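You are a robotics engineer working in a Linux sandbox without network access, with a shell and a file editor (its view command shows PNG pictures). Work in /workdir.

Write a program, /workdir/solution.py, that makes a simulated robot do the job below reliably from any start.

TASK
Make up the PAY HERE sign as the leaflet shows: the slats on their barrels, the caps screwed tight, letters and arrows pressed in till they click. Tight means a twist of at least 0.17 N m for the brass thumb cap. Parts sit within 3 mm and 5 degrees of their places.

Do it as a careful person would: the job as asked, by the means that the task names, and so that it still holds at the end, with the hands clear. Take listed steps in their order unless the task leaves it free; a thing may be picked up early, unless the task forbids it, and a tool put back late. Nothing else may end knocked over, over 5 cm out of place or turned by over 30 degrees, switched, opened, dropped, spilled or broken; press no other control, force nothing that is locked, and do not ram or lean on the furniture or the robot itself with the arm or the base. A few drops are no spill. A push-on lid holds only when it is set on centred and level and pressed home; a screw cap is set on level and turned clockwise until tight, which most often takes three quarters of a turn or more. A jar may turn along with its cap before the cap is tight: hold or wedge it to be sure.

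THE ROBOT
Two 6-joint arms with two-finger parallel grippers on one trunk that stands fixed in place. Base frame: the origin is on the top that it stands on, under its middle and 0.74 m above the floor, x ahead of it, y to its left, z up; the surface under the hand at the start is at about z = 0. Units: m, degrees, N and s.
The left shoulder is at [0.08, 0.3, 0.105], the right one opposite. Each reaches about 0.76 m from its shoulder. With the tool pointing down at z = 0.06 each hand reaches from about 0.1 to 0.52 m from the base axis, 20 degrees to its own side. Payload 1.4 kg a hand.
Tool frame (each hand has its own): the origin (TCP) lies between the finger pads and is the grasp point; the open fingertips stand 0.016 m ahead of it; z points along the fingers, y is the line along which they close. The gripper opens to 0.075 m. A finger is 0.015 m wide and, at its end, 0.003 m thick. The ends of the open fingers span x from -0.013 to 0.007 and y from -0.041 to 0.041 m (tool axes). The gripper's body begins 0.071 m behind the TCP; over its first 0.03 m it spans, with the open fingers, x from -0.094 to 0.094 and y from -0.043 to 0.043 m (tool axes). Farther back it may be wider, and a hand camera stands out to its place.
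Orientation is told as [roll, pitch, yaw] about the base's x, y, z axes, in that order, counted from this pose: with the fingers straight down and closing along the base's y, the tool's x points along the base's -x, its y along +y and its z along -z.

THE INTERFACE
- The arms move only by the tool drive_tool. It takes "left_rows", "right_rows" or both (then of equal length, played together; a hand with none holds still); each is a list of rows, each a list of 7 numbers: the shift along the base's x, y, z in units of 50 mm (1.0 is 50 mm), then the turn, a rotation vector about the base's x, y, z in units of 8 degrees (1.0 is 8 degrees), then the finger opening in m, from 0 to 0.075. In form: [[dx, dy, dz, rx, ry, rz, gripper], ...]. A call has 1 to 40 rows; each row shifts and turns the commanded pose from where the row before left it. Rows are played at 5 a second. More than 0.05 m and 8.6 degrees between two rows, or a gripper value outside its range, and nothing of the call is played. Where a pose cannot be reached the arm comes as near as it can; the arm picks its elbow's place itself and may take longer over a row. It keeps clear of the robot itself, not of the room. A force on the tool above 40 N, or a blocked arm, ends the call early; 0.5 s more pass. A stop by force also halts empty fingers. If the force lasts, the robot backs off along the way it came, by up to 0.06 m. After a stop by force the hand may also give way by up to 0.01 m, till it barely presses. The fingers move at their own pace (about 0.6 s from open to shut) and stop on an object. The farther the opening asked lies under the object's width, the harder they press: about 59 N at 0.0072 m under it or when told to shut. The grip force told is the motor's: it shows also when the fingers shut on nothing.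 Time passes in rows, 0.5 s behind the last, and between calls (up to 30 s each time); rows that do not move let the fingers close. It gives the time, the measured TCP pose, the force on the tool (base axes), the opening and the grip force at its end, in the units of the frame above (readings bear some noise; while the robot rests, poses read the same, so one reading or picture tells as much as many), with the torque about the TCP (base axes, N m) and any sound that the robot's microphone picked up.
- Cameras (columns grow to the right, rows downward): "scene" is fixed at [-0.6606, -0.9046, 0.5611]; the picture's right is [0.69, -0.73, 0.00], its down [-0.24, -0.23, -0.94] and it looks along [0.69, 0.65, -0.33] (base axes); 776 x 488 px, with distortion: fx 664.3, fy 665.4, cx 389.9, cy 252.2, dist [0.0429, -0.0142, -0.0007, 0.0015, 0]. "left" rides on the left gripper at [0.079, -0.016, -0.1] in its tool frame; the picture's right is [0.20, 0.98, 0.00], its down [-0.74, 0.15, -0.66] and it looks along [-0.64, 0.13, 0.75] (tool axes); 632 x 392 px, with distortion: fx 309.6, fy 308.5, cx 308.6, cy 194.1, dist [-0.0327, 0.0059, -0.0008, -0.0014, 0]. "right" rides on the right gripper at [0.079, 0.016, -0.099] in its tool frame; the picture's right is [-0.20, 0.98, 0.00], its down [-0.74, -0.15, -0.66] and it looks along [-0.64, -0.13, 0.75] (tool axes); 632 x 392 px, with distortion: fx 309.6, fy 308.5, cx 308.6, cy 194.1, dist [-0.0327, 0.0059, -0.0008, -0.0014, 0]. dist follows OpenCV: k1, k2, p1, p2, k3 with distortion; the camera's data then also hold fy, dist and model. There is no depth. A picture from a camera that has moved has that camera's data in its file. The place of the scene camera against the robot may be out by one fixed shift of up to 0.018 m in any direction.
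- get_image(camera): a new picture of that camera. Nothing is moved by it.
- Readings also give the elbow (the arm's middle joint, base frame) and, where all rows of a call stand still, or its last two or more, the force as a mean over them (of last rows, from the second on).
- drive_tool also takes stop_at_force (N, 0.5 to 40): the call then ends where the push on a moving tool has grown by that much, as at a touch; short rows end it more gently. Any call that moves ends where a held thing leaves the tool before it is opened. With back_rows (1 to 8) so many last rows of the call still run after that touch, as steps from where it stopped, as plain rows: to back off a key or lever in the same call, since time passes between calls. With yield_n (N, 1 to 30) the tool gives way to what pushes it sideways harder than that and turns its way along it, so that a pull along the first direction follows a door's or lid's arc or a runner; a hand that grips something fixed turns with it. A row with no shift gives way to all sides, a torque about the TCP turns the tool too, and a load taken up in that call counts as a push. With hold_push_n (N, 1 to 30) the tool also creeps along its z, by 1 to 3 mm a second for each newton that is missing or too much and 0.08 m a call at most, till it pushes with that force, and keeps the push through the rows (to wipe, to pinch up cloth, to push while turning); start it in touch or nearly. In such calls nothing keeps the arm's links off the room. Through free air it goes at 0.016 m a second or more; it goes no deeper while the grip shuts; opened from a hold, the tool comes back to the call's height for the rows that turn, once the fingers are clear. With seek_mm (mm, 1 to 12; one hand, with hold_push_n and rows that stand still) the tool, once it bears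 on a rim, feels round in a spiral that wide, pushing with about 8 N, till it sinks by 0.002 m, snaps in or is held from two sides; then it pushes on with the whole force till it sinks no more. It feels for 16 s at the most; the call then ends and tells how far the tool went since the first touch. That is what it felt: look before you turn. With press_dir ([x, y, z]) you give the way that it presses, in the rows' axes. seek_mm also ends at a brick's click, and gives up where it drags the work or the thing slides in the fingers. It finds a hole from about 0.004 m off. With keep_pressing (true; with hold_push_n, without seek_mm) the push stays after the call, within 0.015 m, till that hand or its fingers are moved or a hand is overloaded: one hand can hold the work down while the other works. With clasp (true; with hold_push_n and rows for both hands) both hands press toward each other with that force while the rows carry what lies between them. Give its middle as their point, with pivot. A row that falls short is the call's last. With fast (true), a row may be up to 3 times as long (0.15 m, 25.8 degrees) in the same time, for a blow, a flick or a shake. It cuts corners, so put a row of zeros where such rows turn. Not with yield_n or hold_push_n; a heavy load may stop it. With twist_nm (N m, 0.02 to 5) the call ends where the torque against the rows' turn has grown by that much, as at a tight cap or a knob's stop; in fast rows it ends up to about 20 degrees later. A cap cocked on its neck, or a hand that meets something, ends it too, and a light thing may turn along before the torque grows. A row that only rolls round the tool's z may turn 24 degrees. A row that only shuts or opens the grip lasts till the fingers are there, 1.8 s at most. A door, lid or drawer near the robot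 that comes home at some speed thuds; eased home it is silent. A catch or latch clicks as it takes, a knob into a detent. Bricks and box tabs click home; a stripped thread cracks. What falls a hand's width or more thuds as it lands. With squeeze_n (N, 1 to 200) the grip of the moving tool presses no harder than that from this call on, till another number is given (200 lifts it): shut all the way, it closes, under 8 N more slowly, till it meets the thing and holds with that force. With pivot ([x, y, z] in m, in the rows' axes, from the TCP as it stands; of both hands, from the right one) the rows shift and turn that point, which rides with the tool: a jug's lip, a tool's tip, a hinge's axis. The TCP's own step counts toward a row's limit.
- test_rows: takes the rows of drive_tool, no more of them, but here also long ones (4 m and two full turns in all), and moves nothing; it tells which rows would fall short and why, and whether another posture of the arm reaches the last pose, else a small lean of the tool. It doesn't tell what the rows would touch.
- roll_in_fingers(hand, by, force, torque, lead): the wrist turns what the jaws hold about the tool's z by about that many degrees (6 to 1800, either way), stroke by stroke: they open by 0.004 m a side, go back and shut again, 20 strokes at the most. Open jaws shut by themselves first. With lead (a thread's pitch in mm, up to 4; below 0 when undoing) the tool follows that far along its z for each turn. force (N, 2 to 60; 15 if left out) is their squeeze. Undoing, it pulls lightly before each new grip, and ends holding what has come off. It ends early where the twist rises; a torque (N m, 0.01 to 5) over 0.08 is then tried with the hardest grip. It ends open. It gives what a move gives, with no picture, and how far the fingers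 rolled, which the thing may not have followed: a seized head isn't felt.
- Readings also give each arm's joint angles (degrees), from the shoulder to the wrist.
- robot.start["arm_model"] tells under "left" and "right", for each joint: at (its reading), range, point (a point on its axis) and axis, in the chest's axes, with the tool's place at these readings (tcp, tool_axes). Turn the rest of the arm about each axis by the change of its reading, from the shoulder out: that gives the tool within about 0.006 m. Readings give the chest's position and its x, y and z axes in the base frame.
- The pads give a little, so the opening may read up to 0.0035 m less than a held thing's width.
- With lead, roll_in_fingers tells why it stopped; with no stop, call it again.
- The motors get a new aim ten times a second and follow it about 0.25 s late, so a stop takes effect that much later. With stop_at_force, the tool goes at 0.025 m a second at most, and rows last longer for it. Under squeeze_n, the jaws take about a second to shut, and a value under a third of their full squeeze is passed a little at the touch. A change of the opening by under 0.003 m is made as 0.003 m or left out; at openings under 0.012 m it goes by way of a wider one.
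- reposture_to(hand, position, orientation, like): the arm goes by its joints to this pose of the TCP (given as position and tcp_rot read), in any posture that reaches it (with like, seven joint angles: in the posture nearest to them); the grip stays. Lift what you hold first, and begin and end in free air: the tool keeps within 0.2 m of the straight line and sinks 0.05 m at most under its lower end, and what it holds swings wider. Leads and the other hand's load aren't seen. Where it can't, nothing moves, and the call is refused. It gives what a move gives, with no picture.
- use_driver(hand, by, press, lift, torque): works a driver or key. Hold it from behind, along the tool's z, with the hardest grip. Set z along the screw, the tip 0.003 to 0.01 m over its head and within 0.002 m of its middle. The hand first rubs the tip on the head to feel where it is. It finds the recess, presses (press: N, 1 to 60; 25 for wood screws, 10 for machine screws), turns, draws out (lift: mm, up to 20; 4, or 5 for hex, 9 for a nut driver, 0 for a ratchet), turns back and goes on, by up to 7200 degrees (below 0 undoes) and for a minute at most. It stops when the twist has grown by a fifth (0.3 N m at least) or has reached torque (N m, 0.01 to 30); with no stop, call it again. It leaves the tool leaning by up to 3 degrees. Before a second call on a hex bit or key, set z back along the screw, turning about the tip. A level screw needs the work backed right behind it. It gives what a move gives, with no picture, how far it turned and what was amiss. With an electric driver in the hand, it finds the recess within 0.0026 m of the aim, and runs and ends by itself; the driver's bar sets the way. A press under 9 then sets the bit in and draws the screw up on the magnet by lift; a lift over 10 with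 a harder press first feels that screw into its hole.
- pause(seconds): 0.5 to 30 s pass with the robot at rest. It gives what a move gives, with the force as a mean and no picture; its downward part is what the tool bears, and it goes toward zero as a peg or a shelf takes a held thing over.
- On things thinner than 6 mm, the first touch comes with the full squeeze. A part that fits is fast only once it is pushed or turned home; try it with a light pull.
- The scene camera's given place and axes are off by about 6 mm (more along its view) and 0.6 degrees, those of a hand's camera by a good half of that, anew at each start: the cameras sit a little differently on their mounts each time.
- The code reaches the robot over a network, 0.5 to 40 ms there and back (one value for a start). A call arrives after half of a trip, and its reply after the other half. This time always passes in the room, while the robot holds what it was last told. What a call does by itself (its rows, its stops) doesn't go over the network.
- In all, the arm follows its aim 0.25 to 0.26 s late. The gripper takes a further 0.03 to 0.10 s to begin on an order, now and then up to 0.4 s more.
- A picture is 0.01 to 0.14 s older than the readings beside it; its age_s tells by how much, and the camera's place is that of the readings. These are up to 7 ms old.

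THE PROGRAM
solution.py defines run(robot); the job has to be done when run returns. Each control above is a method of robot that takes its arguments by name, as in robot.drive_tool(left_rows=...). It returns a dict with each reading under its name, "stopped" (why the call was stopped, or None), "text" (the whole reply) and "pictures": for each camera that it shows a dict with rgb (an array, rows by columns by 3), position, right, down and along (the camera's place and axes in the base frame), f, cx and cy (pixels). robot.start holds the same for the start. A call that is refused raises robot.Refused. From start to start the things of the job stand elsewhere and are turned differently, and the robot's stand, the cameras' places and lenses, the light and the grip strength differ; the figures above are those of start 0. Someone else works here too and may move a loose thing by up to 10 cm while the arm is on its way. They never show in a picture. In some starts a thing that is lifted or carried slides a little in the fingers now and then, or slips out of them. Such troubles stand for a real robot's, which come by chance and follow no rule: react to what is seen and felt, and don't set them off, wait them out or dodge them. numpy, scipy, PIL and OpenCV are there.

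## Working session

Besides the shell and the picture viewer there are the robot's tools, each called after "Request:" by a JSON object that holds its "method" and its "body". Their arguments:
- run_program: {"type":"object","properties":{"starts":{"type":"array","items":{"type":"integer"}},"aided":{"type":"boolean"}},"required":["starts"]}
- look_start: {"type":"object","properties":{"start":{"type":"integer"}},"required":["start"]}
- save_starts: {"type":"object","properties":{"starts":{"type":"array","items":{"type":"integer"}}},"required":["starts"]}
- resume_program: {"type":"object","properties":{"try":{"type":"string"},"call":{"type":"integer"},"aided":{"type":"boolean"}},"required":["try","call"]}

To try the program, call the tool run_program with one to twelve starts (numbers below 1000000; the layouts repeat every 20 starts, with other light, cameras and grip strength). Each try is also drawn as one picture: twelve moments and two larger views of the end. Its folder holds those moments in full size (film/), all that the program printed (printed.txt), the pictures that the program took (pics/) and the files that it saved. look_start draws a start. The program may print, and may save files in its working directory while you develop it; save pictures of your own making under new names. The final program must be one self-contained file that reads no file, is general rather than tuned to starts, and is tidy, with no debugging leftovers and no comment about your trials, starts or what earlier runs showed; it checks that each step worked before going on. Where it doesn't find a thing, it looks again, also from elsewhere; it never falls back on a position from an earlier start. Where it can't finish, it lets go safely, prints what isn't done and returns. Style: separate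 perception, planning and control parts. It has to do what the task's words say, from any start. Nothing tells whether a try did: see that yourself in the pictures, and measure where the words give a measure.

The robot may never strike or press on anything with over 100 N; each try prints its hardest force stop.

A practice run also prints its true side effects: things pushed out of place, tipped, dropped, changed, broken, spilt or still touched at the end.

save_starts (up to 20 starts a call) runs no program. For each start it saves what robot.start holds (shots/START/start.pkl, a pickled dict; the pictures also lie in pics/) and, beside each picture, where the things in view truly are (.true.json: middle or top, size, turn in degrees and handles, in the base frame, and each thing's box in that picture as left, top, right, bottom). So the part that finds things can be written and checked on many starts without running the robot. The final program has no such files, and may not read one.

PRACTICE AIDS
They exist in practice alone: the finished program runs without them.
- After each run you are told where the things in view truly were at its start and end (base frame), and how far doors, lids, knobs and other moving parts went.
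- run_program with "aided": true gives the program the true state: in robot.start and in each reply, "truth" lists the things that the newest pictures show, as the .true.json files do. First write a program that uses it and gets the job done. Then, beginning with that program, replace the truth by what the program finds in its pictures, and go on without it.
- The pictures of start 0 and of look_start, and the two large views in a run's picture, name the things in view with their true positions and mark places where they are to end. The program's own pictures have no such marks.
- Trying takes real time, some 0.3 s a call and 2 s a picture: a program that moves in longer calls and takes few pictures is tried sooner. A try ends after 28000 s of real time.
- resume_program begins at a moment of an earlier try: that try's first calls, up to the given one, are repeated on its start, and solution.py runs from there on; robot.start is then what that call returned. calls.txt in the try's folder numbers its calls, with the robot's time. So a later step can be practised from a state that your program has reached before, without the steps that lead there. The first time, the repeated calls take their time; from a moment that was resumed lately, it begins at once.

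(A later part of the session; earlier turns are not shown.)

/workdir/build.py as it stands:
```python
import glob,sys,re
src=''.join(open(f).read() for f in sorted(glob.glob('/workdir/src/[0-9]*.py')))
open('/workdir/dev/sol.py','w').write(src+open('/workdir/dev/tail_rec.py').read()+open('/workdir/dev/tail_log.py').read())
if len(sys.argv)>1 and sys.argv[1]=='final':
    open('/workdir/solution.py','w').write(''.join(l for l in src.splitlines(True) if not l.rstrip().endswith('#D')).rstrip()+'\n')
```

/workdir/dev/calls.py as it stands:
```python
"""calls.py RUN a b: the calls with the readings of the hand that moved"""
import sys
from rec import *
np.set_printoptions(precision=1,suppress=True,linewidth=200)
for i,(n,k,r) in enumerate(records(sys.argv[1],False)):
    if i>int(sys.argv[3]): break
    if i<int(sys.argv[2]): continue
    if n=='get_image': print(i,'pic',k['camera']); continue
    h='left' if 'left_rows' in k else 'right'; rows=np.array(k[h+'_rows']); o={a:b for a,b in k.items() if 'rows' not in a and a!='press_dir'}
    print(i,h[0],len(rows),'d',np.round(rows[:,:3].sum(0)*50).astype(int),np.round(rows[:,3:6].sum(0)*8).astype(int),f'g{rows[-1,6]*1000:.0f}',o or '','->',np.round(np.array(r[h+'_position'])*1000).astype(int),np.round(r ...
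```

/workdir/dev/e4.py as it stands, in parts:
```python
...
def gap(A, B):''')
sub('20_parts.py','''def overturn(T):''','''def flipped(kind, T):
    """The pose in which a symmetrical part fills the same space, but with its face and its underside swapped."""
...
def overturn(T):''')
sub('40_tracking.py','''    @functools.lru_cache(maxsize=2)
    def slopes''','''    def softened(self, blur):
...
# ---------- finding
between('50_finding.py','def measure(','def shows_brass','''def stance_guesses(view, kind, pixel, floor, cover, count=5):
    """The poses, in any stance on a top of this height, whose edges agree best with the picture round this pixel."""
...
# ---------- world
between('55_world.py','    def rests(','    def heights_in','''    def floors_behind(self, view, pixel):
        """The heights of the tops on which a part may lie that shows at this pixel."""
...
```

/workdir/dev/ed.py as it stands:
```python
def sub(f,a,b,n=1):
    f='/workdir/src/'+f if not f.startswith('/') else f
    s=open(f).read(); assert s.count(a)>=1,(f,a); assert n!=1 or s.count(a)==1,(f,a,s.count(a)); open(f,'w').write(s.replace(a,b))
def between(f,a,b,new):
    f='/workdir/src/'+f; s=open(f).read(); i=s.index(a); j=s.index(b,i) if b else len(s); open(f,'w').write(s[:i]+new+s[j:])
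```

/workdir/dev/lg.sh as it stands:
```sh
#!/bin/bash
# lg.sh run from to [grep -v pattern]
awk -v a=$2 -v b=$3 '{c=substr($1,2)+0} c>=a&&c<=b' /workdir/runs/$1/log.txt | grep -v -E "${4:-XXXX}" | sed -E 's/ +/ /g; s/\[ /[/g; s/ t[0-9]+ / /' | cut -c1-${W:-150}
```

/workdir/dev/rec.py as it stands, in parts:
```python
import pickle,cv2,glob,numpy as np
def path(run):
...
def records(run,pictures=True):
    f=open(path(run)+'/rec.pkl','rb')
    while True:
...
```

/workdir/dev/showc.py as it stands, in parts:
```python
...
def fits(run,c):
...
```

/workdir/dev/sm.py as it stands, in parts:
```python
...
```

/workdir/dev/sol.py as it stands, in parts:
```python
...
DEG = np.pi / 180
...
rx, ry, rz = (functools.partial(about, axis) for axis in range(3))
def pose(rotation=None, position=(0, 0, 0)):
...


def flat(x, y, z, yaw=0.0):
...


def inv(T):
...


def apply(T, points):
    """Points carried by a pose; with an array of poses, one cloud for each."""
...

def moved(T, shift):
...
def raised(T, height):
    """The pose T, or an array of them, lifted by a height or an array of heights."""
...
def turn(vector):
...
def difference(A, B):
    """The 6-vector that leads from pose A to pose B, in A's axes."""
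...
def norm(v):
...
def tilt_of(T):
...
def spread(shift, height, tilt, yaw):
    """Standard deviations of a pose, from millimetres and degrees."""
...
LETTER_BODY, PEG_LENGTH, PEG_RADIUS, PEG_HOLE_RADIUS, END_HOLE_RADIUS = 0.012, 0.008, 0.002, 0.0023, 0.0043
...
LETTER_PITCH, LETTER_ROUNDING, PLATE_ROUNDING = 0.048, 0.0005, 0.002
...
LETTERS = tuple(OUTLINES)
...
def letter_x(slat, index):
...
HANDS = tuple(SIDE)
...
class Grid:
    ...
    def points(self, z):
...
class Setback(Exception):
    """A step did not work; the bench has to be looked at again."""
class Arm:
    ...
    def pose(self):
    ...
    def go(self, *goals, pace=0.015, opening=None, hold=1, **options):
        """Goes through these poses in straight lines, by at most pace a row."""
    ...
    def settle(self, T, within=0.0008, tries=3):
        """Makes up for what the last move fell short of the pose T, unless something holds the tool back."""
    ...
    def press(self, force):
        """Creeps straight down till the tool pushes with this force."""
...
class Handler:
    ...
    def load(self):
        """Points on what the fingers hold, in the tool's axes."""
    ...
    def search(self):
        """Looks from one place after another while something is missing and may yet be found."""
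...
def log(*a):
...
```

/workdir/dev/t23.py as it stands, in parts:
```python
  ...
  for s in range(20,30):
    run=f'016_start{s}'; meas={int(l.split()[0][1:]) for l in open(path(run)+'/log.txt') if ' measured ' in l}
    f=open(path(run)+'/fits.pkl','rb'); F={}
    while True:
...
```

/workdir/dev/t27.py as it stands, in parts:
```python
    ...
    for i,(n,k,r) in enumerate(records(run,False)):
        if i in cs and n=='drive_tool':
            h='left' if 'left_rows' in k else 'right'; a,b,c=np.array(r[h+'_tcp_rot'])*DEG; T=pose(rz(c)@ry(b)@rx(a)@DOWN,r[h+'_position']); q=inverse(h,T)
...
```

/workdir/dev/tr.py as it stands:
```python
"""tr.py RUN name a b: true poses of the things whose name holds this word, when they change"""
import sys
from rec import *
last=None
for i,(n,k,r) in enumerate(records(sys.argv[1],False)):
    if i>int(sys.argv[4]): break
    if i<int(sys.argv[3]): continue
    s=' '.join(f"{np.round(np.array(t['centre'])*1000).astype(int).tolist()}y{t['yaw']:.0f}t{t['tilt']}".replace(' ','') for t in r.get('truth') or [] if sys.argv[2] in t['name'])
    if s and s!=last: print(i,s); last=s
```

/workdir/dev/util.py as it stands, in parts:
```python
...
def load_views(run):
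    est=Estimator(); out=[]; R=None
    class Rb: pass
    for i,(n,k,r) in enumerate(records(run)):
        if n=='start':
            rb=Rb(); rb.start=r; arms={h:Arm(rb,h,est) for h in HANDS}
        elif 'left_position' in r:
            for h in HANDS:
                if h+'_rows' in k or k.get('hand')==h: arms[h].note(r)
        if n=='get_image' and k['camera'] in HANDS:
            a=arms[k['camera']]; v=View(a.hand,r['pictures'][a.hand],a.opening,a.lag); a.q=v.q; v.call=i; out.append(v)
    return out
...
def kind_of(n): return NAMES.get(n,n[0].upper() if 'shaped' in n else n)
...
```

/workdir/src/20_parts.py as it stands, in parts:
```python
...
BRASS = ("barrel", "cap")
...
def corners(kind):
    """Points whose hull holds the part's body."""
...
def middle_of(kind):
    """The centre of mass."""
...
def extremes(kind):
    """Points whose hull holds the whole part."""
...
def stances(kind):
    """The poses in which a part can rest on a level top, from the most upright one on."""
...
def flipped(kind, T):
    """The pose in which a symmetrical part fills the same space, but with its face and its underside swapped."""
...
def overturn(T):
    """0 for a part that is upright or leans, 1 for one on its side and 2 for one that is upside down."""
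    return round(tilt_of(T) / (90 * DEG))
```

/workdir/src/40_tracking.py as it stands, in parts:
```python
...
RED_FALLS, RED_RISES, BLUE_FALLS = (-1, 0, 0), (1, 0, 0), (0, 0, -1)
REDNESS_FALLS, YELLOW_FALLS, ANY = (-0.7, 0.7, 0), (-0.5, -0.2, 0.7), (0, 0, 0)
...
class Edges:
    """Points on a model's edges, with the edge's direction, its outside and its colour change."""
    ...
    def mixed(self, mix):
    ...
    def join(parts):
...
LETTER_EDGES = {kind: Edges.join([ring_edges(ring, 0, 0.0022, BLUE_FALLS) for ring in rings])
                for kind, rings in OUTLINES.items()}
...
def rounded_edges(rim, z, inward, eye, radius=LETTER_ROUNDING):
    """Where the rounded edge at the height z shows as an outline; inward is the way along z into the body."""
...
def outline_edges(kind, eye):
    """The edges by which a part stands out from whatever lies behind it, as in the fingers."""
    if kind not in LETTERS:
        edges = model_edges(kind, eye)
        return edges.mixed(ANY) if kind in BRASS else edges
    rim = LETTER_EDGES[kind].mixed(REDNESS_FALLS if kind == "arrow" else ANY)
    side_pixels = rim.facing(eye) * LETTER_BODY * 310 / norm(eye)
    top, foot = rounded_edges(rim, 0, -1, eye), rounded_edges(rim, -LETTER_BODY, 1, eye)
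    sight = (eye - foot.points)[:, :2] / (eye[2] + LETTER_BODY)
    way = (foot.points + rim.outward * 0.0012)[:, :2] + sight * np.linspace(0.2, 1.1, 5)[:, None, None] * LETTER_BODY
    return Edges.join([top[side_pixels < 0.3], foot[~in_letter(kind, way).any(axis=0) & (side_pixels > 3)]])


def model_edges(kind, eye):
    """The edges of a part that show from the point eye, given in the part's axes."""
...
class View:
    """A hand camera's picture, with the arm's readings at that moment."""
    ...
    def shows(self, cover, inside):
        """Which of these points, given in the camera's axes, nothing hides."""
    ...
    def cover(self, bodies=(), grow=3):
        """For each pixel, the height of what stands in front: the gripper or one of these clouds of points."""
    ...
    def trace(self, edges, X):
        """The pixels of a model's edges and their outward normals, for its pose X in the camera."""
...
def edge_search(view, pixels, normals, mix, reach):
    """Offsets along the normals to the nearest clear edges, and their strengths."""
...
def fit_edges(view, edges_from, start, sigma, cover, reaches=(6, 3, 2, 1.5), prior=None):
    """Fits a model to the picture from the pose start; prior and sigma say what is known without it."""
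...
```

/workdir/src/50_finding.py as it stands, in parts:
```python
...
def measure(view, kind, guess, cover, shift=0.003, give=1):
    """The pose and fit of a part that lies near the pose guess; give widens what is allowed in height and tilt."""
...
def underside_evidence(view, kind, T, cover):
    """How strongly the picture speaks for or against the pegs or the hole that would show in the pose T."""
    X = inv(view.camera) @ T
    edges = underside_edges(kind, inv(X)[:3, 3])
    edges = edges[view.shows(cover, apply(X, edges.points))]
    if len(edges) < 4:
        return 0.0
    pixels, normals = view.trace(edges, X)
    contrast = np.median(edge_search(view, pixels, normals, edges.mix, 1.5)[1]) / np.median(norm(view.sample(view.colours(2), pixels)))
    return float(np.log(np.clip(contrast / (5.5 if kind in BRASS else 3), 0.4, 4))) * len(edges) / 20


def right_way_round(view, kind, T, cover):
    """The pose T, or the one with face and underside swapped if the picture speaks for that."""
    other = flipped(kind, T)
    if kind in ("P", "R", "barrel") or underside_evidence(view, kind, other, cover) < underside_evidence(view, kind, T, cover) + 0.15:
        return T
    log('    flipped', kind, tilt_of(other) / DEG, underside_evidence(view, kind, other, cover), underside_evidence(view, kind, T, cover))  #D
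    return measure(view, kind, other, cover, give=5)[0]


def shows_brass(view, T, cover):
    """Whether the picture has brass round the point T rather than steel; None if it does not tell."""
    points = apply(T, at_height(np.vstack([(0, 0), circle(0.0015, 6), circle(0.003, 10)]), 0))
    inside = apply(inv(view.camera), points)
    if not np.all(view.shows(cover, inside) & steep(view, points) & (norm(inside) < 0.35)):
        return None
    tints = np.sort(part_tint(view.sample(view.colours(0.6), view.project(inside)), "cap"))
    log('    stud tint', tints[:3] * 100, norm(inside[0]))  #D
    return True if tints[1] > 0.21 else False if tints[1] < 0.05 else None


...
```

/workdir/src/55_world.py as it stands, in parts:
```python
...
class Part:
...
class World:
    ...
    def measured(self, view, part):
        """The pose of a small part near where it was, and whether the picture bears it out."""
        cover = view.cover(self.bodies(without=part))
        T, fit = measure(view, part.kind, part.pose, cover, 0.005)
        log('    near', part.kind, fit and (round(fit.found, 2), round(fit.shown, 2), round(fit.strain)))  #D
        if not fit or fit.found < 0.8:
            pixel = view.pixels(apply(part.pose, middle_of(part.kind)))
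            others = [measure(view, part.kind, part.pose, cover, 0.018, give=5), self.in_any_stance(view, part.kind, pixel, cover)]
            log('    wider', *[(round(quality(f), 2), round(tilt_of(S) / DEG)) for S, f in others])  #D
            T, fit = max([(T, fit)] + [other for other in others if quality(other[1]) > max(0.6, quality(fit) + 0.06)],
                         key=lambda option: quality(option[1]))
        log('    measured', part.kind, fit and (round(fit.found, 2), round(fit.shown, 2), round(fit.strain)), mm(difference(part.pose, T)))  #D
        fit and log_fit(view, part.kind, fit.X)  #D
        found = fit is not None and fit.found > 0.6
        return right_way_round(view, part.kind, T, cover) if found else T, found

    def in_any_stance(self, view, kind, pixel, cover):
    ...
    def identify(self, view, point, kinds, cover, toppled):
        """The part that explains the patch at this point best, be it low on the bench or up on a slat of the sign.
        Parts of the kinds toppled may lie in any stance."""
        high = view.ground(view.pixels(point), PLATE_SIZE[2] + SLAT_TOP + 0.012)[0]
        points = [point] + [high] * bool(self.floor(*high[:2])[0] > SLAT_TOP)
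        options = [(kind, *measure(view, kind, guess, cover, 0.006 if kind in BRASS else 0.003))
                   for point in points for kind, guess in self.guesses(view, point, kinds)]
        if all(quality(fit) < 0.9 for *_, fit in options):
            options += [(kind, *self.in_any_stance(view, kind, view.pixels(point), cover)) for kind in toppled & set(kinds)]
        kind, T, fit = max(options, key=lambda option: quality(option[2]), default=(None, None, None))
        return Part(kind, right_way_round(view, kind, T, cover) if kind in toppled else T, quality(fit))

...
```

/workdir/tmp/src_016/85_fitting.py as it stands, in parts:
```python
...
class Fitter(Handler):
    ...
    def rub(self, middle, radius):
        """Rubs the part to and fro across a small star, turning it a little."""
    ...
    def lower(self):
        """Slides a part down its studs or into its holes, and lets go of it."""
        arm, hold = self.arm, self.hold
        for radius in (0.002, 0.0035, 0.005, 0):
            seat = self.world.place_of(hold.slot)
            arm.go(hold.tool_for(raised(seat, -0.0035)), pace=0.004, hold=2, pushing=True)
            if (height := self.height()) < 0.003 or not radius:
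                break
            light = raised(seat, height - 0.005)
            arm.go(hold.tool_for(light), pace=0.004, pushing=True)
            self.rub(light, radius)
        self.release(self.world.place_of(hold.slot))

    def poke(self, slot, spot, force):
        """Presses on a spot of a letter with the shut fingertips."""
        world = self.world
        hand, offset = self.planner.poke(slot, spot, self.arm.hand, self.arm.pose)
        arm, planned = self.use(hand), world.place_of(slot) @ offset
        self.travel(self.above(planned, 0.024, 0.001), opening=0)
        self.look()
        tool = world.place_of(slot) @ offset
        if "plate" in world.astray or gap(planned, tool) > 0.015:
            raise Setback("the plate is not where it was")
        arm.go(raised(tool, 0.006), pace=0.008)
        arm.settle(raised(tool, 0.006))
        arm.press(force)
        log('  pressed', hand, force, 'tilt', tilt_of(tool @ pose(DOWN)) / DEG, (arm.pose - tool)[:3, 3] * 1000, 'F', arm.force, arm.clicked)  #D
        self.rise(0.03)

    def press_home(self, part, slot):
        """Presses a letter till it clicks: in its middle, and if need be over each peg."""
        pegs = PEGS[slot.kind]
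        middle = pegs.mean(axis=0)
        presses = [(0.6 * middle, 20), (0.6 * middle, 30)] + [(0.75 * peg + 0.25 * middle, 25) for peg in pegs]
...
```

```bash
cd /workdir/dev; grep -n -E 'PLAN|SETBACK' ../runs/016_start26/log.txt | tail -n 8 | cut -c1-150; ./lg.sh 016_start26 822 885 'track'; python3 tr.py 016_start26 arrow 822 885 | cut -c1-150 | tail -n 24
```

```text
574:c699 t1095 PLAN arrow [188.8 347.6  19.6] slot 10 left cost 1.50 final tilt 0.00 w 44.00 
600:c729 t1137 PLAN P [538.  437.   19.9] slot 11 left cost 4.95 final tilt 10.00 w 44.00 
633:c766 t1183 PLAN Y [337.4 450.4  18.2] slot 13 left cost 9.05 final tilt 20.00 w 44.00 
676:c816 t1258 PLAN arrow [147.  258.7  19.3] slot 14 left cost 15.26 STAGED tilt -12.00 w 12.40 ROUGH
690:c837 t1285 PLAN arrow [149.7 121.2  19. ] slot 14 right cost 0.91 final tilt 0.00 w 12.40 
722:c904 t1377 SETBACK something is in the way
723:c907 t1381 PLAN arrow [ 357.8 -143.4   61.4] slot 14 right cost 1.21 final tilt 0.00 w 44.00 
729:c909 t1384 SETBACK the arrow is not where it was
c825 at grasp [0.1 -0.1 0.5 -0.2 0.4 -0.1] F [-0.1 -0.5 0.4]
c826 gripped 11.20 of 12.40 [0.1 -0.3 0.5 -0.2 0.4 -0.1] F [-0.1 -1.2 2.4]
c828 in_fingers arrow (0.97, 1) None None
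c828 feel arrow [2.2 0.5 0.3 2.5 1. 2. ] w 10.90
c828 set down at [150. 120. 20. -0. -0. -120.]
c830 in_fingers arrow (0.79, 1) (1.0, 1) [-0.6 -0.5 0.7 -4. -0.9 -2.2]
c830 feel arrow [-0.6 -0.5 0.7 -4. -0.9 -2.2] SLID w 10.90
c833 down [-0.6 -0.4 -2.5 0.1 -0.4 -0.3] F [0.6 0.1 0.5]
c837 measured arrow (0.79, 1.0, 10) [-0.2 -0.4 -1. -1.3 0.1 -0.3]
c837 PLAN arrow [149.7 121.2 19. ] slot 14 right cost 0.91 final tilt 0.00 w 12.40 
c840 measured arrow (1.0, 1.0, 3) [0. 1.8 -0.5 0.2 -0.7 -1. ]
c842 measured arrow (1.0, 1.0, 2) [0. 0.2 -0.3 0.2 0. -0.1]
c847 at grasp [0.4 -0.2 0.9 0.1 -0. -0. ] F [1.1 1.9 0. ]
c848 gripped 10.90 of 12.40 [-0.2 -0.9 1. 0.2 -0.1 0.4] F [0.6 -1.4 0. ]
c850 in_fingers arrow (0.94, 9) None None
c850 feel arrow [0.5 0.1 0.4 -0. -1.5 -0.4] w 10.90
c852 in_fingers arrow (1.0, 6) None None
c852 feel arrow [0.9 -0.6 -0.7 -0.2 1.1 -0.3] w 10.90
c852 hover [2. -0.8 27. -0.9 0.3 -0. ]
c856 in_fingers arrow (0.97, 11) None None
c856 feel arrow [-1.2 0.7 1. 0.3 -1. 0.4] w 10.90
c856 hover [-0.8 1.4 -2.6 0.9 -0.2 -0.4]
c859 height [-0.5 0.5 4.4 0.1 -0.1 0.1] [4.5 4.4] F [0.6 1.2 2.5]
c860 height [-0.7 0.4 4.1 0.4 0.1 0.1] [4.3 4.1] F [2.4 -0.2 3.7]
c863 height [-0.6 0.1 4.1 0.5 0.2 0.2] [4.2 4. ] F [1.2 0.9 5.5]
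c866 height [-0.5 -0.4 4.3 0.4 0.4 0.2] [4.4 4.2] F [0.7 0.4 4.8]
c869 height [-0.2 -0.9 4.3 0.2 0.2 0.3] [4.3 4.2] F [2.1 -0.5 5.8]
c879 pressed right 20 tilt 8.80 [-0.3 0.7 6. ] F [-1.8 -0.2 19.6] False
822 [145,257,10]y-52t0 [353,46,52]y-90t0
826 [142,259,11]y-67t2 [353,46,52]y-90t0
827 [141,259,30]y-67t2 [353,46,52]y-90t0
829 [146,120,34]y-119t2 [353,46,52]y-90t0
831 [148,118,18]y-121t2 [353,46,52]y-90t0
832 [146,119,16]y-121t2 [353,46,52]y-90t0
833 [146,120,10]y-121t2 [353,46,52]y-90t0
834 [146,120,10]y-121t0 [354,47,52]y-90t0
848 [146,119,11]y-121t0 [354,47,52]y-90t0
849 [146,121,31]y-121t0 [354,47,52]y-90t0
851 [351,-147,92]y-90t1 [354,47,52]y-90t0
853 [352,-145,67]y-90t1 [354,47,52]y-90t0
854 [352,-146,63]y-90t0 [354,47,52]y-90t0
855 [352,-145,64]y-90t0 [354,47,52]y-90t0
857 [351,-145,68]y-90t0 [354,47,52]y-90t0
858 [350,-145,66]y-90t1 [354,47,52]y-90t0
859 [351,-145,60]y-90t1 [354,47,52]y-90t0
861 [351,-145,60]y-90t0 [354,47,52]y-90t0
862 [350,-145,60]y-90t1 [354,47,52]y-90t0
868 [349,-146,60]y-90t1 [354,47,52]y-90t0
870 [349,-146,60]y-90t0 [354,47,52]y-90t0
878 [349,-145,60]y-90t1 [354,47,52]y-90t0
879 [349,-145,60]y-90t4 [354,47,52]y-90t0
880 [349,-146,60]y-90t0 [354,47,52]y-90t0
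```

```bash
cd /workdir/dev; cat tr.py; cat > t28.py <<'E'
import re,sys,glob
from util import *
R={}
for d in sorted(glob.glob('/workdir/runs/'+sys.argv[1])):
    run=d.split('/')[-1]; L=open(d+'/log.txt').read().splitlines(); ev={}; kind=None; w=None
    for l in L:
        c=int(l.split()[0][1:])
        if ' PLAN ' in l: kind=l.split()[3]; w=l.split(' w ')[1].split()[0]; trip=c
        m=re.search(r' height \[(.*?)\] \[(.*?)\]',l)
        if m and kind in LETTERS: ev[c]=(kind,w,trip,np.array(m[1].split(),float),np.array(m[2].split(),float))
    for i,(n,k,r) in enumerate(records(run,False)):
        if i in ev:
            kind,w,trip,v,h=ev[i]; hand='left' if 'left_rows' in k else 'right'
            tr=[t for t in r.get('truth') or [] if kind_of(t['name'])==kind]
            if tr:
                t=min(tr,key=lambda t:norm(np.array(t['centre'])-r[hand+'_position']))
                if norm(np.array(t['centre'])-r[hand+'_position'])<0.04: R.setdefault((kind,w),{}).setdefault((run,trip),[]).append((v[2],t['centre'][2]*1000-52))
for key,T in sorted(R.items()):
    print(key,' '.join(f"{np.median([a-b for a,b in v]):.1f}"+(f"({len(v)})" if len(v)>3 else '') for v in T.values()))
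E
python3 t28.py '01[456]_*'
```

```text
"""tr.py RUN name a b: true poses of the things whose name holds this word, when they change"""
import sys
from rec import *
last=None
for i,(n,k,r) in enumerate(records(sys.argv[1],False)):
    if i>int(sys.argv[4]): break
    if i<int(sys.argv[3]): continue
    s=' '.join(f"{np.round(np.array(t['centre'])*1000).astype(int).tolist()}y{t['yaw']:.0f}t{t['tilt']}".replace(' ','') for t in r.get('truth') or [] if sys.argv[2] in t['name'])
    if s and s!=last: print(i,s); last=s
('A', '44.00') 37.5 37.3 0.2 -0.3(6) -1.4 -0.8(6) 0.2 -0.5 0.5 0.0
('E', '25.80') -1.0(5)
('E', '44.00') -1.9 -1.5
('H', '32.60') 37.8(7) 38.0 37.2 0.0 0.0(4) -0.1 0.3(10)
('H', '44.00') 1.0(5) 0.6
('P', '32.00') 38.2 38.4(5) 0.2 -0.2(18)
('P', '44.00') -0.3 -0.1(5) -0.1 -0.8 -0.3 -0.4
('R', '44.00') -0.4(4)
('Y', '10.30') 37.6 -1.8(6)
('Y', '44.00') 37.7 38.2 -0.2(8) -0.3(4) -0.5 0.0 -0.0(6) 0.8 0.6
('arrow', '12.40') 35.2 35.3(7) 34.8(6) -3.7(5) -1.4 -1.8(13) -2.9 -2.9(5) -2.2 -2.2 -2.9 -3.7(5)
('arrow', '44.00') -2.3(5) -1.1(5) -0.7 0.4 -0.8(6) -1.0(4) -1.0
```

```bash
cd /workdir/dev; cat > t29.py <<'E'
import re,sys,glob
from util import *
import pickle
rows=[]
for s in (20,21,23,25,27,28):
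    run=f'016_start{s}'; L=open(path(run)+'/log.txt').read().splitlines()
    first=[int(l.split()[0][1:]) for l in L if ' STEP 4' in l]
    plans=[(int(l.split()[0][1:]),l) for l in L if ' PLAN ' in l or 'STEP 4' in l]
    done={}
    for (c,l),(c2,_) in zip(plans,plans[1:]):
        if ' arrow ' in l and 'final' in l: done[int(l.split('slot ')[1].split()[0])]=c2
    f=open(path(run)+'/fits.pkl','rb'); F={}
    while True:
        try: c,k,X=pickle.load(f)
        except EOFError: break
        if k=='oak' and c>min(done.values()): F[c]=X
    for i,(n,kw,r) in enumerate(records(run,False)):
        if n=='drive_tool': op={h:r[h+'_width'] for h in HANDS}
        if i in F:
            h=kw['camera']; p=r['pictures'][h]; p['rgb']=cv2.imdecode(p['png'],1); v=View(h,p,op[h])
            v.white=np.full(3,150.,np.float32); cover=v.cover(grow=8)
            for slot,c in done.items():
                if i<=c: continue
                X=F[i]@flat(letter_x('oak',slot-10),0,LETTER_BODY)
                if norm(X[:3,3])>0.19: continue
                eye=inv(X)[:3,3]; e=outline_edges('arrow',eye) if sys.argv[1]=='o' else model_edges('arrow',eye); ok=v.shows(cover,apply(X,e.points))
                if ok.mean()<0.95: continue
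                pix,nor=v.trace(e,X); off,st=edge_search(v,pix,nor,e.mix,2.5)
                fit=fit_edges(v,functools.partial(outline_edges if sys.argv[1]=='o' else model_edges,'arrow'),X,spread(5,5,0.3,3),cover,(3,2,1.5))
                d=difference(X,fit.X)*1000; print(s,i,slot,np.round(eye*1000),np.round(d[:3],1),round(fit.found,2)) if len(sys.argv)>2 else None
                mmpx=norm(X[:3,3])/310*1000
                for k in range(len(e)):
                    if st[k]>2: rows.append((np.round(np.arctan2(*e.outward[k,1::-1])/DEG),e.points[k,2]<-0.005,e.mix[k,0],off[k]*mmpx,d[2]))
R=np.array(rows,float); print('dz',np.median(R[:,4]))
for key in np.unique(R[:,:3],axis=0):
    m=(R[:,:3]==key).all(axis=1); print(key,m.sum(),np.round(np.percentile(R[m,3],(25,50,75)),2))
E
python3 t29.py m; python3 t29.py o
```

```text
dz -2.6148961883282196
[-140.    0.   -1.] 72 [-0.32 -0.22 -0.12]
[-140.     0.    -0.7] 119 [-0.22 -0.14 -0.08]
[-140.     1.    -0.7] 72 [-0.46 -0.31 -0.22]
[-40.   0.  -1.] 155 [-0.24 -0.19 -0.06]
[-40.    0.   -0.7] 96 [-0.3  -0.2  -0.03]
[-40.    1.   -0.7] 156 [-0.77 -0.67 -0.58]
[ 0.  0. -1.] 140 [-0.33 -0.24 -0.16]
[ 0.   0.  -0.7] 70 [-0.56 -0.34 -0.19]
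[ 0.   1.  -0.7] 112 [-0.91 -0.8  -0.56]
[90.  0. -1.] 52 [-0.23  0.06  0.27]
[90.   0.  -0.7] 221 [-0.11  0.07  0.24]
[90.   1.  -0.7] 39 [-0.86 -0.6  -0.48]
[180.   0.  -1.] 60 [-0.46 -0.26 -0.08]
[180.    0.   -0.7] 140 [-0.37 -0.26 -0.18]
[180.    1.   -0.7] 60 [-0.45 -0.3  -0.09]
dz -0.5478622630479407
[-140.     0.    -0.7] 120 [-0.18  0.04  0.13]
[-140.     1.    -0.7] 72 [-0.36 -0.22 -0.1 ]
[-40.    0.   -0.7] 96 [-0.16 -0.03  0.12]
[-40.    1.   -0.7] 156 [-0.55 -0.46 -0.35]
[ 0.   0.  -0.7] 70 [-0.4  -0.2  -0.03]
[ 0.   1.  -0.7] 99 [-0.72 -0.62 -0.45]
[90.   0.  -0.7] 221 [0.1  0.22 0.4 ]
[90.   1.  -0.7] 39 [-0.62 -0.38 -0.22]
[180.    0.   -0.7] 140 [-0.17 -0.03  0.04]
[180.    1.   -0.7] 60 [-0.32 -0.19  0.02]
```

```bash
cd /workdir/dev; python3 - <<'E'
from ed import *
sub('40_tracking.py','''        rim = LETTER_EDGES[kind]
        facing = rim.facing(eye)
        foot = Edges(rim.points - (0, 0, LETTER_BODY), rim.along, rim.outward, rim.mix)
        return Edges.join([rim[facing < -0.02].mixed(REDNESS_FALLS), rim[facing > 0.15].mixed(RED_FALLS),
                           foot[facing > 0.15].mixed(REDNESS_FALLS)])
''','''        rim = LETTER_EDGES[kind]
        crease = replace(rim, points=rim.points - 0.3 * LETTER_ROUNDING * (rim.outward + (0, 0, 1)))
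        return Edges.join([outline_edges(kind, eye), crease[rim.facing(eye) > 0.15].mixed(RED_FALLS)])
''')
E
cd ..; python3 build.py; cd dev; python3 t29.py m
```

```text
dz -1.678503686293506
[-140.    0.   -1.] 72 [-0.19 -0.06  0.01]
[-140.     0.    -0.7] 120 [-0.18  0.04  0.13]
[-140.     1.    -0.7] 72 [-0.36 -0.22 -0.1 ]
[-40.   0.  -1.] 155 [-0.2  -0.13 -0.03]
[-40.    0.   -0.7] 96 [-0.16 -0.03  0.12]
[-40.    1.   -0.7] 156 [-0.55 -0.46 -0.35]
[ 0.  0. -1.] 140 [-0.25 -0.16 -0.07]
[ 0.   0.  -0.7] 70 [-0.4  -0.2  -0.03]
[ 0.   1.  -0.7] 99 [-0.72 -0.62 -0.45]
[90.  0. -1.] 52 [-0.22  0.09  0.27]
[90.   0.  -0.7] 221 [0.1  0.22 0.4 ]
[90.   1.  -0.7] 39 [-0.62 -0.38 -0.22]
[180.   0.  -1.] 60 [-0.31 -0.16  0.03]
[180.    0.   -0.7] 140 [-0.17 -0.03  0.04]
[180.    1.   -0.7] 60 [-0.32 -0.19  0.02]
```

```bash
cd /workdir/dev; python3 - <<'E'
from ed import *
sub('40_tracking.py','0.3 * LETTER_ROUNDING * (rim.outward + (0, 0, 1))','LETTER_ROUNDING / 2 * (rim.outward + (0, 0, 0.6))')
sub('40_tracking.py','''    top, foot = rounded_edges(rim, 0, -1, eye), rounded_edges(rim, -LETTER_BODY, 1, eye)
''','''    fading = 3 if kind == "arrow" else 1   # red fades into the shade toward the foot
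    top, foot = rounded_edges(rim, 0, -1, eye), rounded_edges(rim, -LETTER_BODY, 1, eye, fading * LETTER_ROUNDING)
''')
E
cd ..; python3 build.py; cd dev; python3 t29.py m | head -1;  python3 t29.py o | head -1; python3 t29.py m 1 | awk 'NR%3==0' | head -20
```

```text
dz -0.3773450758225855
dz -0.4335250803994828
21 915 10 [ 93. -61. 145.] [-0.6  0.4 -0.8] 1.0
23 589 10 [-43. -21. 145.] [-0.4  0.   0.8] 1.0
23 905 14 [ 55. -95. 111.] [ 0.1  0.6 -0.2] 1.0
25 743 10 [ 52. 124. 120.] [-0.5 -1.2 -1.1] 0.96
25 871 10 [-25. 137. 121.] [ 0.5 -2.6 -2.3] 0.98
28 1276 14 [ 51. -95. 145.] [ 0.1  0.5 -0.4] 1.0
28 1292 14 [ 66. -92. 132.] [-0.1  0.3 -0.2] 1.0
[-140.     0.    -0.7] 120 [-0.18  0.04  0.13]
[-40.    0.   -0.7] 96 [-0.16 -0.03  0.12]
[ 0.   0.  -0.7] 70 [-0.4  -0.2  -0.03]
[90.   0.  -0.7] 221 [0.1  0.22 0.4 ]
[180.    0.   -0.7] 140 [-0.17 -0.03  0.04]
```

```bash
cd /workdir/dev; cat >> t28.py <<'E'
if len(sys.argv)>2:
  for key,T in sorted(R.items()):
    for (run,trip),v in T.items():
        if len(v)>3 and run[:3]=='016': print(key,run[4:],trip,' '.join(f'{a:.1f}/{b:.0f}' for a,b in v))
E
python3 t28.py '016_*' 1 | tail -n +12; grep -h pressed ../runs/016_*/log.txt | sed -E 's/ +/ /g; s/\[ /[/g' | awk '{print $5, $10, $NF}' | tr '\n' ';'
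```

```text
('arrow', '44.00') -2.3(5) -1.1(5) -0.7 0.4 -0.8(6) -1.0(4) -1.0
('A', '44.00') start21 761 7.7/8 7.3/8 7.3/8 5.2/5 2.7/3 0.7/1
('A', '44.00') start24 600 7.3/8 7.1/8 7.2/8 7.2/8 4.7/6 0.2/1
('E', '25.80') start20 1182 7.7/8 8.0/9 7.9/9 3.8/5 1.0/1
('H', '32.60') start25 741 7.8/8 7.7/8 2.2/2 1.4/1
('H', '32.60') start28 1180 7.9/8 8.1/8 8.0/8 8.2/8 8.6/8 8.4/8 8.6/8 8.6/8 3.2/3 1.7/1
('H', '44.00') start21 900 9.2/9 9.2/8 7.0/6 2.7/2 2.3/1
('P', '32.00') start28 845 7.9/8 8.0/8 7.8/8 7.6/8 8.1/8 8.0/8 8.2/8 7.9/8 7.8/8 7.5/8 7.5/8 7.3/8 8.0/8 7.8/8 7.6/8 7.7/8 1.5/2 0.9/1
('P', '44.00') start23 574 7.7/8 6.1/6 5.9/6 4.7/5 1.0/1
('R', '44.00') start25 773 7.3/8 7.4/8 2.0/2 0.7/1
('Y', '10.30') start23 612 5.2/7 4.8/7 6.3/8 5.2/7 1.0/2 0.1/1
('Y', '44.00') start20 1085 7.9/8 7.8/8 7.5/8 7.6/8 7.9/8 7.7/8 3.9/4 1.2/1
('Y', '44.00') start21 639 7.7/8 7.5/8 2.7/3 1.1/1
('Y', '44.00') start26 766 7.0/7 5.9/6 5.7/6 7.4/8 1.9/1 1.6/1
('arrow', '12.40') start20 789 4.6/8 4.3/8 4.3/8 4.3/8 4.3/8
('arrow', '12.40') start21 676 6.5/8 6.2/8 6.2/8 6.3/8 6.1/8 6.2/8 5.9/8 6.0/8 6.1/8 6.1/8 6.0/8 3.3/5 -0.4/1
('arrow', '12.40') start23 534 5.0/8 5.1/8 4.9/8 1.6/4 -1.5/1
('arrow', '12.40') start26 837 4.4/8 4.1/8 4.1/8 4.3/8 4.3/8
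('arrow', '44.00') start20 861 6.0/9 5.7/8 5.7/8 2.7/5 0.9/4
('arrow', '44.00') start24 682 6.9/8 6.8/8 6.9/8 1.9/3 0.5/2
('arrow', '44.00') start27 645 7.3/8 7.1/8 5.3/6 5.4/6 3.2/5 -0.0/1
('arrow', '44.00') start28 801 7.1/8 7.1/8 0.9/2 0.5/2
20 5.8] False;30 -15.2] False;25 -13. False;20 -2. True;20 -2.3] True;20 -1.7] True;20 -2.1] True;20 -1.4] True;20 -2.4] True;20 -3. True;20 -2.5] True;20 -2.9] True;20 -2.5] True;20 -1.7] True;20 -2.5] True;20 -2.5] True;20 -2.2] True;20 -1.9] True;20 -2.2] True;20 -2.3] True;20 -2.4] True;20 -2.7] True;20 -3.1] True;20 -1.3] True;20 -3.6] True;20 -2.3] True;20 -1.8] True;20 -3. True;20 -1.2] True;20 -2. True;20 -2.3] True;20 -2.7] True;20 -2.3] True;20 -2.9] True;20 -2.3] True;20 -2.3] True;20 -1.5] True;20 -2.1] True;20 -2. True;20 -1.2] True;20 -0.9] True;20 -1.8] True;20 -1.9] True;20 -1.4] True;20 -2.1] True;20 -2.5] True;20 -2.5] True;20 6. False;30 -12. False;25 -13.7] False;20 -1.9] True;20 -2. True;20 -2. True;20 -2.6] True;20 -1.8] True;20 -1.2] True;20 -1.8] True;20 -1.5] True;20 -2.4] True;20 -0.8] True;20 -2. True;20 -0.7] True;20 -1.8] True;20 -1.6] True;20 -1. True;20 -2.6] True;20 -1.7] True;20 -0.6] True;
```

```bash
cd /workdir/dev; python3 - <<'E'
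from ed import *
sub('20_parts.py','''    return round(tilt_of(T) / (90 * DEG))
''','''    return round(tilt_of(T) / (90 * DEG))


def levelled(kind, T):
    """The pose T of a toppled part, tipped about its middle into the stance that it is near to, if any."""
    spin = rz(np.arctan2(-T[2, 1], -T[2, 0]) if kind in BRASS else 0)
    up = max((T[:3, :3] @ spin @ S[2, :3] for S in stances(kind)), key=lambda up: up[2])
    if not overturn(T) or up[2] < np.cos(12 * DEG):
        return T
    middle = apply(T, middle_of(kind))
    return pose(turn(np.cross(up, (0, 0, 1))), middle) @ moved(T, -middle)
''')
sub('50_finding.py','''(5.5 if kind in BRASS else 3)''','''(5.5 if kind in BRASS else 2)''')
between('50_finding.py','def right_way_round','def shows_brass','')
sub('55_world.py','''        return right_way_round(view, part.kind, T, cover) if found else T, found
''','''        return self.right_way_round(view, part.kind, T, cover) if found else T, found

    def right_way_round(self, view, kind, T, cover):
        """The pose T, or the one with face and underside swapped if the picture and the height speak for that."""
        def evidence(S):
            floor, holed = self.floor(*S[:2, 3])
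            off = min(abs(apply(S, points)[:, 2].min() - floor) for points in [extremes(kind), corners(kind)][:1 + holed])
            return underside_evidence(view, kind, S, cover) - 150 * np.clip(off - 0.003, 0, 0.003)

        if kind not in ("P", "R", "barrel") and evidence(flipped(kind, T)) > evidence(T) + 0.15:
            log('    flipped', kind, 180 - tilt_of(T) / DEG, evidence(flipped(kind, T)), evidence(T))  #D
            T = measure(view, kind, flipped(kind, T), cover, give=5)[0]
        return levelled(kind, T)
''')
sub('55_world.py','''Part(kind, right_way_round(view''','''Part(kind, self.right_way_round(view''')
sub('85_fitting.py','''            self.rub(light, radius)
        self.release''','''            self.rub(light, radius)
        if hold.part.kind in LETTERS and height > 0.0045:
            raise Setback(f"the {hold.part.kind} does not go into its holes")
        self.release''')
sub('85_fitting.py','''        arm.settle(raised(tool, 0.006))
        arm.press(force)
''','''        arm.settle(raised(tool, 0.006))
        arm.go(tool, pace=0.003, pushing=True)
        log('  touch', (arm.pose - tool)[:3, 3] * 1000, 'F', arm.force)  #D
        if (arm.pose - tool)[2, 3] > 0.0055:
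            raise Setback(f"the {slot.kind} is not in its holes")
        arm.press(force)
        if (arm.pose - tool)[2, 3] < -0.008 and not arm.clicked:
            raise Setback(f"the {slot.kind} is not in its place")
''')
E
cd ..; python3 build.py; cd dev; (python3 t26.py "d['run'] in ('017_start2','017_start4')" > ../tmp/o1.txt 2>&1; cp ../tmp/a.png ../tmp/a1.png) & python3 t26b.py "d['run'] not in ('017_start2','017_start4')"; wait; cat ../tmp/o1.txt; grep flipped ../tmp/t26.log | cut -c6-60 | tr '\n' ';'
```

```text
[('junk', 1), (('none', 0), 1), (('none', 1), 10), (('ok', 0), 7), (('ok', 1), 25), (('ok', 2), 19), (('wrong', 2), 1)] 4.984986214410691
[(('none', 2), 1), (('ok', 0), 7), (('ok', 1), 15), (('ok', 2), 25), (('wrong', 2), 1)] 3.3164919055238062
     flipped H 76.89 -1.19 -1.37;     flipped E 177.06 1.37 -0.45;     flipped E 148.32 -0.11 -0.33;     flipped E 178.09 1.45 -0.70;     flipped E 97.40 0.00 -0.73;0     flipped cap 178.23 1.00 0.00;     flipped Y 173.62 0.93 -0.27;     flipped Y 179.24 1.01 -0.45;     flipped cap 83.29 1.00 -0.39;     flipped cap 88.99 0.00 -1.08;     flipped cap 95.20 0.00 -0.97;     flipped cap 178.80 1.13 0c0 t0     flipped Y 80.52;     flipped Y 83.70 -0.51 -0.91;     flipped Y 92.10 0.00 -0.52;     flipped Y 127.30 -0.08 -0.92;     flipped Y 127.29 0.00 -1.37;
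```

```bash
cd /workdir/dev; for s in 20 21 23 28; do grep -E 'PLAN|SETBACK|stalled' ../runs/016_start$s/log.txt | grep -B2 -A1 'in the way' | sed -E 's/ +/ /g; s/\[ /[/g; s/ t[0-9]+ / /' | cut -c1-130 | sed "s/^/$s /"; done; python3 sm.py 016 | cut -c1-260
```

```text
20 c789 PLAN arrow [96.8 39.1 19.9] slot 14 right cost 1.01 final tilt 0.00 w 12.40 
20 c858 stalled [0.8 4. 4.2 -0.8 0.4 0.3] [1.4 -2.8 5.7]
20 c858 SETBACK something is in the way
20 c861 PLAN arrow [361.9 -143.8 62. ] slot 14 right cost 1.23 final tilt 0.00 w 44.00 
20 --
20 c1073 PLAN Y [193.7 136.4 17. ] slot 13 right cost 0.95 final tilt 0.00 w 44.00 
20 c1083 stalled [-2.1 -1.8 6.3 0.8 0. 0.2] [-4. -3.4 4.7]
20 c1083 SETBACK something is in the way
20 c1085 PLAN Y [193.9 136.3 17.9] slot 13 right cost 5.67 final tilt -12.00 w 44.00 
21 c249 SETBACK the part slipped out of the fingers
21 c254 PLAN walnut [312.3 -59.3 12. ] slot 5 left cost 15.19 final tilt 0.00 w 56.00 
21 c261 SETBACK something is in the way
21 c263 PLAN walnut [312.2 -59.6 12. ] slot 5 right cost 15.79 STAGED tilt 0.00 w 56.00 
21 --
21 c308 PLAN walnut [188.6 -6.8 21.3] slot 5 right cost 17.34 STAGED tilt 0.00 w 56.00 
21 c316 stalled [0.5 4.3 8.1 -1.2 0.1 0.4] [-3.5 -0.8 14.3]
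21 c316 SETBACK something is in the way
21 c318 PLAN walnut [189.4 -6.4 21.7] slot 5 left cost 17.46 STAGED tilt 0.00 w 56.00 
23 c652 PLAN arrow [463.1 321.1 20. ] slot 14 left cost 10.60 STAGED tilt 0.00 w 12.40 
23 c661 stalled [1.9 -1.8 6.2 0.9 0.8 -0. ] [0.9 0.5 5.9]
23 c661 SETBACK something is in the way
23 c663 PLAN A [460.2 237.3 18.4] slot 12 left cost 11.19 STAGED tilt 0.00 w 36.70 ROUGH
23 --
23 c844 PLAN E [473. 405.7 19.6] slot 18 left cost 11.43 STAGED tilt 0.00 w 25.80 
23 c852 stalled [1.2 0.5 5.8 -0.6 1. 0.1] [-0.6 0.3 2.6]
23 c852 SETBACK something is in the way
23 c854 PLAN E [474.4 406.9 19.3] slot 18 left cost 10.79 STAGED tilt 0.00 w 44.00 
23 c863 stalled [-1. -2.1 13.8 1.6 0.5 0.3] [-3.7 -1.5 11. ]
23 c863 SETBACK something is in the way
23 c865 PLAN E [473.2 405. 21.6] slot 18 left cost 11.92 STAGED tilt 0.00 w 44.00 ROUGH
28 c951 PLAN Y [195.7 135.3 17.2] slot 13 right cost 0.96 final tilt 0.00 w 44.00 
28 c961 stalled [-2.5 -0.8 6.6 0.6 -0. 0.2] [-0.6 0.9 5. ]
28 c961 SETBACK something is in the way
28 c963 PLAN Y [195.7 134.4 17.6] slot 13 right cost 5.61 final tilt -12.00 w 44.00 
016_start20 barrel*4 !barrel_not_where_was@126 s barrel oak walnut> walnut cap*3 cap> !cap_not_where_was@716 cap arrow !something_way@858 arrow P arrow> arrow A> A Y> Y !something_way@1083 Y E ~@1144 E H R
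016_start21 barrel*2 !barrel_not_where_was@88 s barrel barrel> !part_slipped_out_fingers@127 s barrel barrel> barrel oak walnut !part_slipped_out_fingers@249 s walnut !something_way@261 walnut> walnut !part_slipped_out_fingers@301 s*2 walnut> !something_way@31
016_start22 barrel !part_slipped_out_fingers@62 s*28 barrel s barrel !part_slipped_out_fingers@167 s*23 barrel s*36
016_start23 barrel*4 oak walnut> walnut ~@225 cap*3 cap> cap arrow P Y arrow> !something_way@661 A> A arrow> arrow ~@755 E R E> !something_way@852 E> !something_way@863 E> ~@876 E H> H
016_start24 barrel*3 barrel> barrel oak walnut cap*2 cap> cap cap> cap P A arrow !arrow_not_where_was@644 s Y arrow arrow> !arrow_not_where_was@746 s arrow !arrow_not_where_was@753 s*47 arrow !arrow_not_where_was@861 s*38
016_start25 barrel*3 !barrel_not_where_was@111 barrel barrel> ~@158 barrel oak walnut cap s cap*2 cap> cap P A arrow*2 Y> Y H R E E> E ~@880
016_start26 barrel*4 walnut oak cap*3 cap> cap A arrow P Y arrow> ~@830 arrow #stop@888 !something_way@904 arrow !arrow_not_where_was@909 s*63
016_start27 barrel*4 oak walnut cap*2 s cap cap> cap A Y arrow*2 P> P H E R E
016_start28 barrel*4 oak walnut> walnut cap*3 cap> cap arrow P Y> Y !something_way@961 Y arrow> ~@1013 arrow A> A R E H E> ~@1249 E
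016_start29 barrel s barrel barrel> barrel barrel> barrel oak walnut cap*2 !part_slipped_out_fingers@367 s cap*2 cap> cap !part_slipped_out_fingers@554 s*54 cap !cap_not_where_was@677 s*11 cap !cap_not_where_was@706 s*26
```

```bash
cd /workdir/dev; ./lg.sh 016_start28 951 962 track; ./lg.sh 016_start23 844 864 track; python3 calls.py 016_start28 956 961 | cut -c1-200; python3 showc.py 3 0.8 -2 016_start28:956,955,954 016_start20:1078,1077,1076 016_start23:656,657,848,847,859,858
```

```text
c951 measured Y (1.0, 1.0, 3) [-7.2 1.6 0.7 -0.1 -0.2 0.1]
c951 PLAN Y [195.7 135.3 17.2] slot 13 right cost 0.96 final tilt 0.00 w 44.00 
c954 measured Y (1.0, 1.0, 0) [0.3 0.6 0.2 0.7 -1.1 -0.4]
c956 measured Y (1.0, 1.0, 1) [-0.5 0.1 0.4 0.6 0. -0.2]
c961 stalled [-2.5 -0.8 6.6 0.6 -0. 0.2] [-0.6 0.9 5. ]
c961 SETBACK something is in the way
c844 PLAN E [473. 405.7 19.6] slot 18 left cost 11.43 STAGED tilt 0.00 w 25.80 
c846 measured E (1.0, 1.0, 12) [-0.3 -0.7 -0.2 -1.8 0.6 -0.4]
c848 measured E (0.92, 1.0, 2) [0.1 -1.1 -0.1 -0.5 0.6 -0.4]
c852 stalled [1.2 0.5 5.8 -0.6 1. 0.1] [-0.6 0.3 2.6]
c852 SETBACK something is in the way
c854 PLAN E [474.4 406.9 19.3] slot 18 left cost 10.79 STAGED tilt 0.00 w 44.00 
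c856 measured E (0.99, 1.0, 43) [-1. 1.9 1.9 1.5 -2.8 0.7]
c858 measured E (1.0, 1.0, 3) [0.6 0.1 0.5 0.7 -0.6 -0.2]
c863 stalled [-1. -2.1 13.8 1.6 0.5 0.3] [-3.7 -1.5 11. ]
c863 SETBACK something is in the way
956 pic right
957 r 2 d [ 1  0 -4] [-1  1  0] g58  -> [194 116  37] [  0  16 -29] w58.4 gf0 F [-1  0  0]  
958 r 2 d [1 0 1] [0 0 0] g58  -> [194 117  38] [  1  16 -29] w58.4 gf0 F [1 3 0]  
959 r 2 d [ 1 -1  1] [0 0 0] g58  -> [195 118  38] [  0  16 -29] w58.4 gf0 F [1 0 0]  
960 r 4 d [  1  -1 -16] [0 0 0] g58  -> [195 117  29] [  0  16 -29] w58.2 gf0 F [0 0 4]  
961 r 2 d [ 1  0 -7] [0 0 0] g58  -> [196 117  29] [  1  16 -29] w58.4 gf0 F [-1  1  5]  
no picture 016_start23 656
no picture 016_start23 847
no picture 016_start23 859
no picture 016_start20 1077
no picture 016_start28 955
```

View /workdir/tmp/a.png

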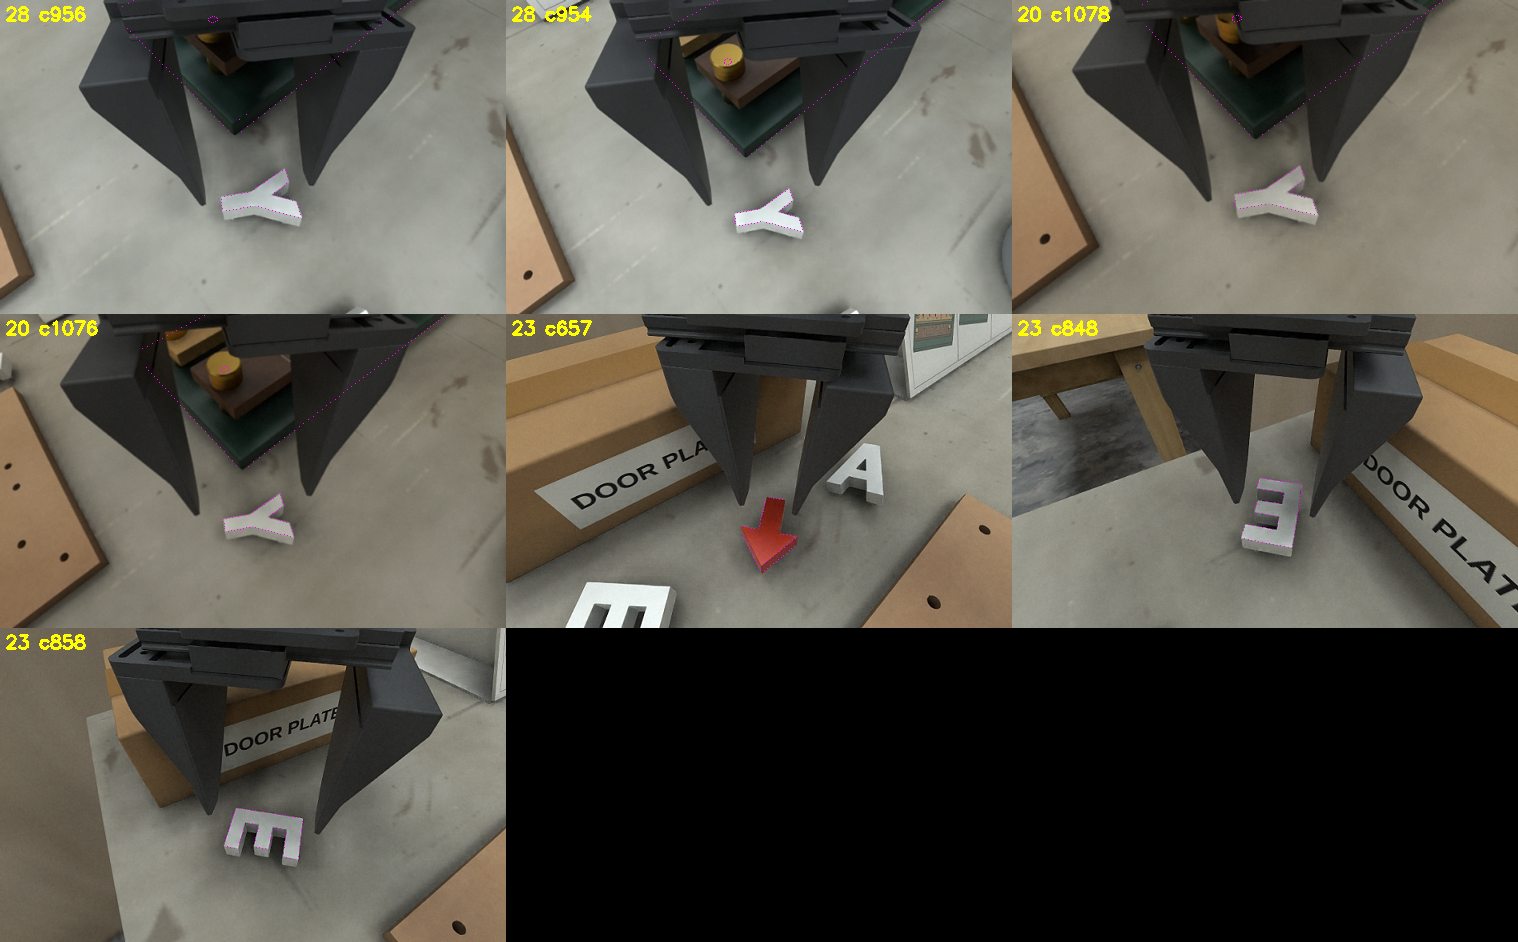

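```bash
cd /workdir; python3 build.py && cp dev/sol.py solution.py && cp solution.py tmp/sol_019.py; cd dev; python3 mock.py "[3]" | cut -c1-200
```

```text
3 cpu 52s sim 1339s calls 489 undone [] plans 25 search 0 []
```

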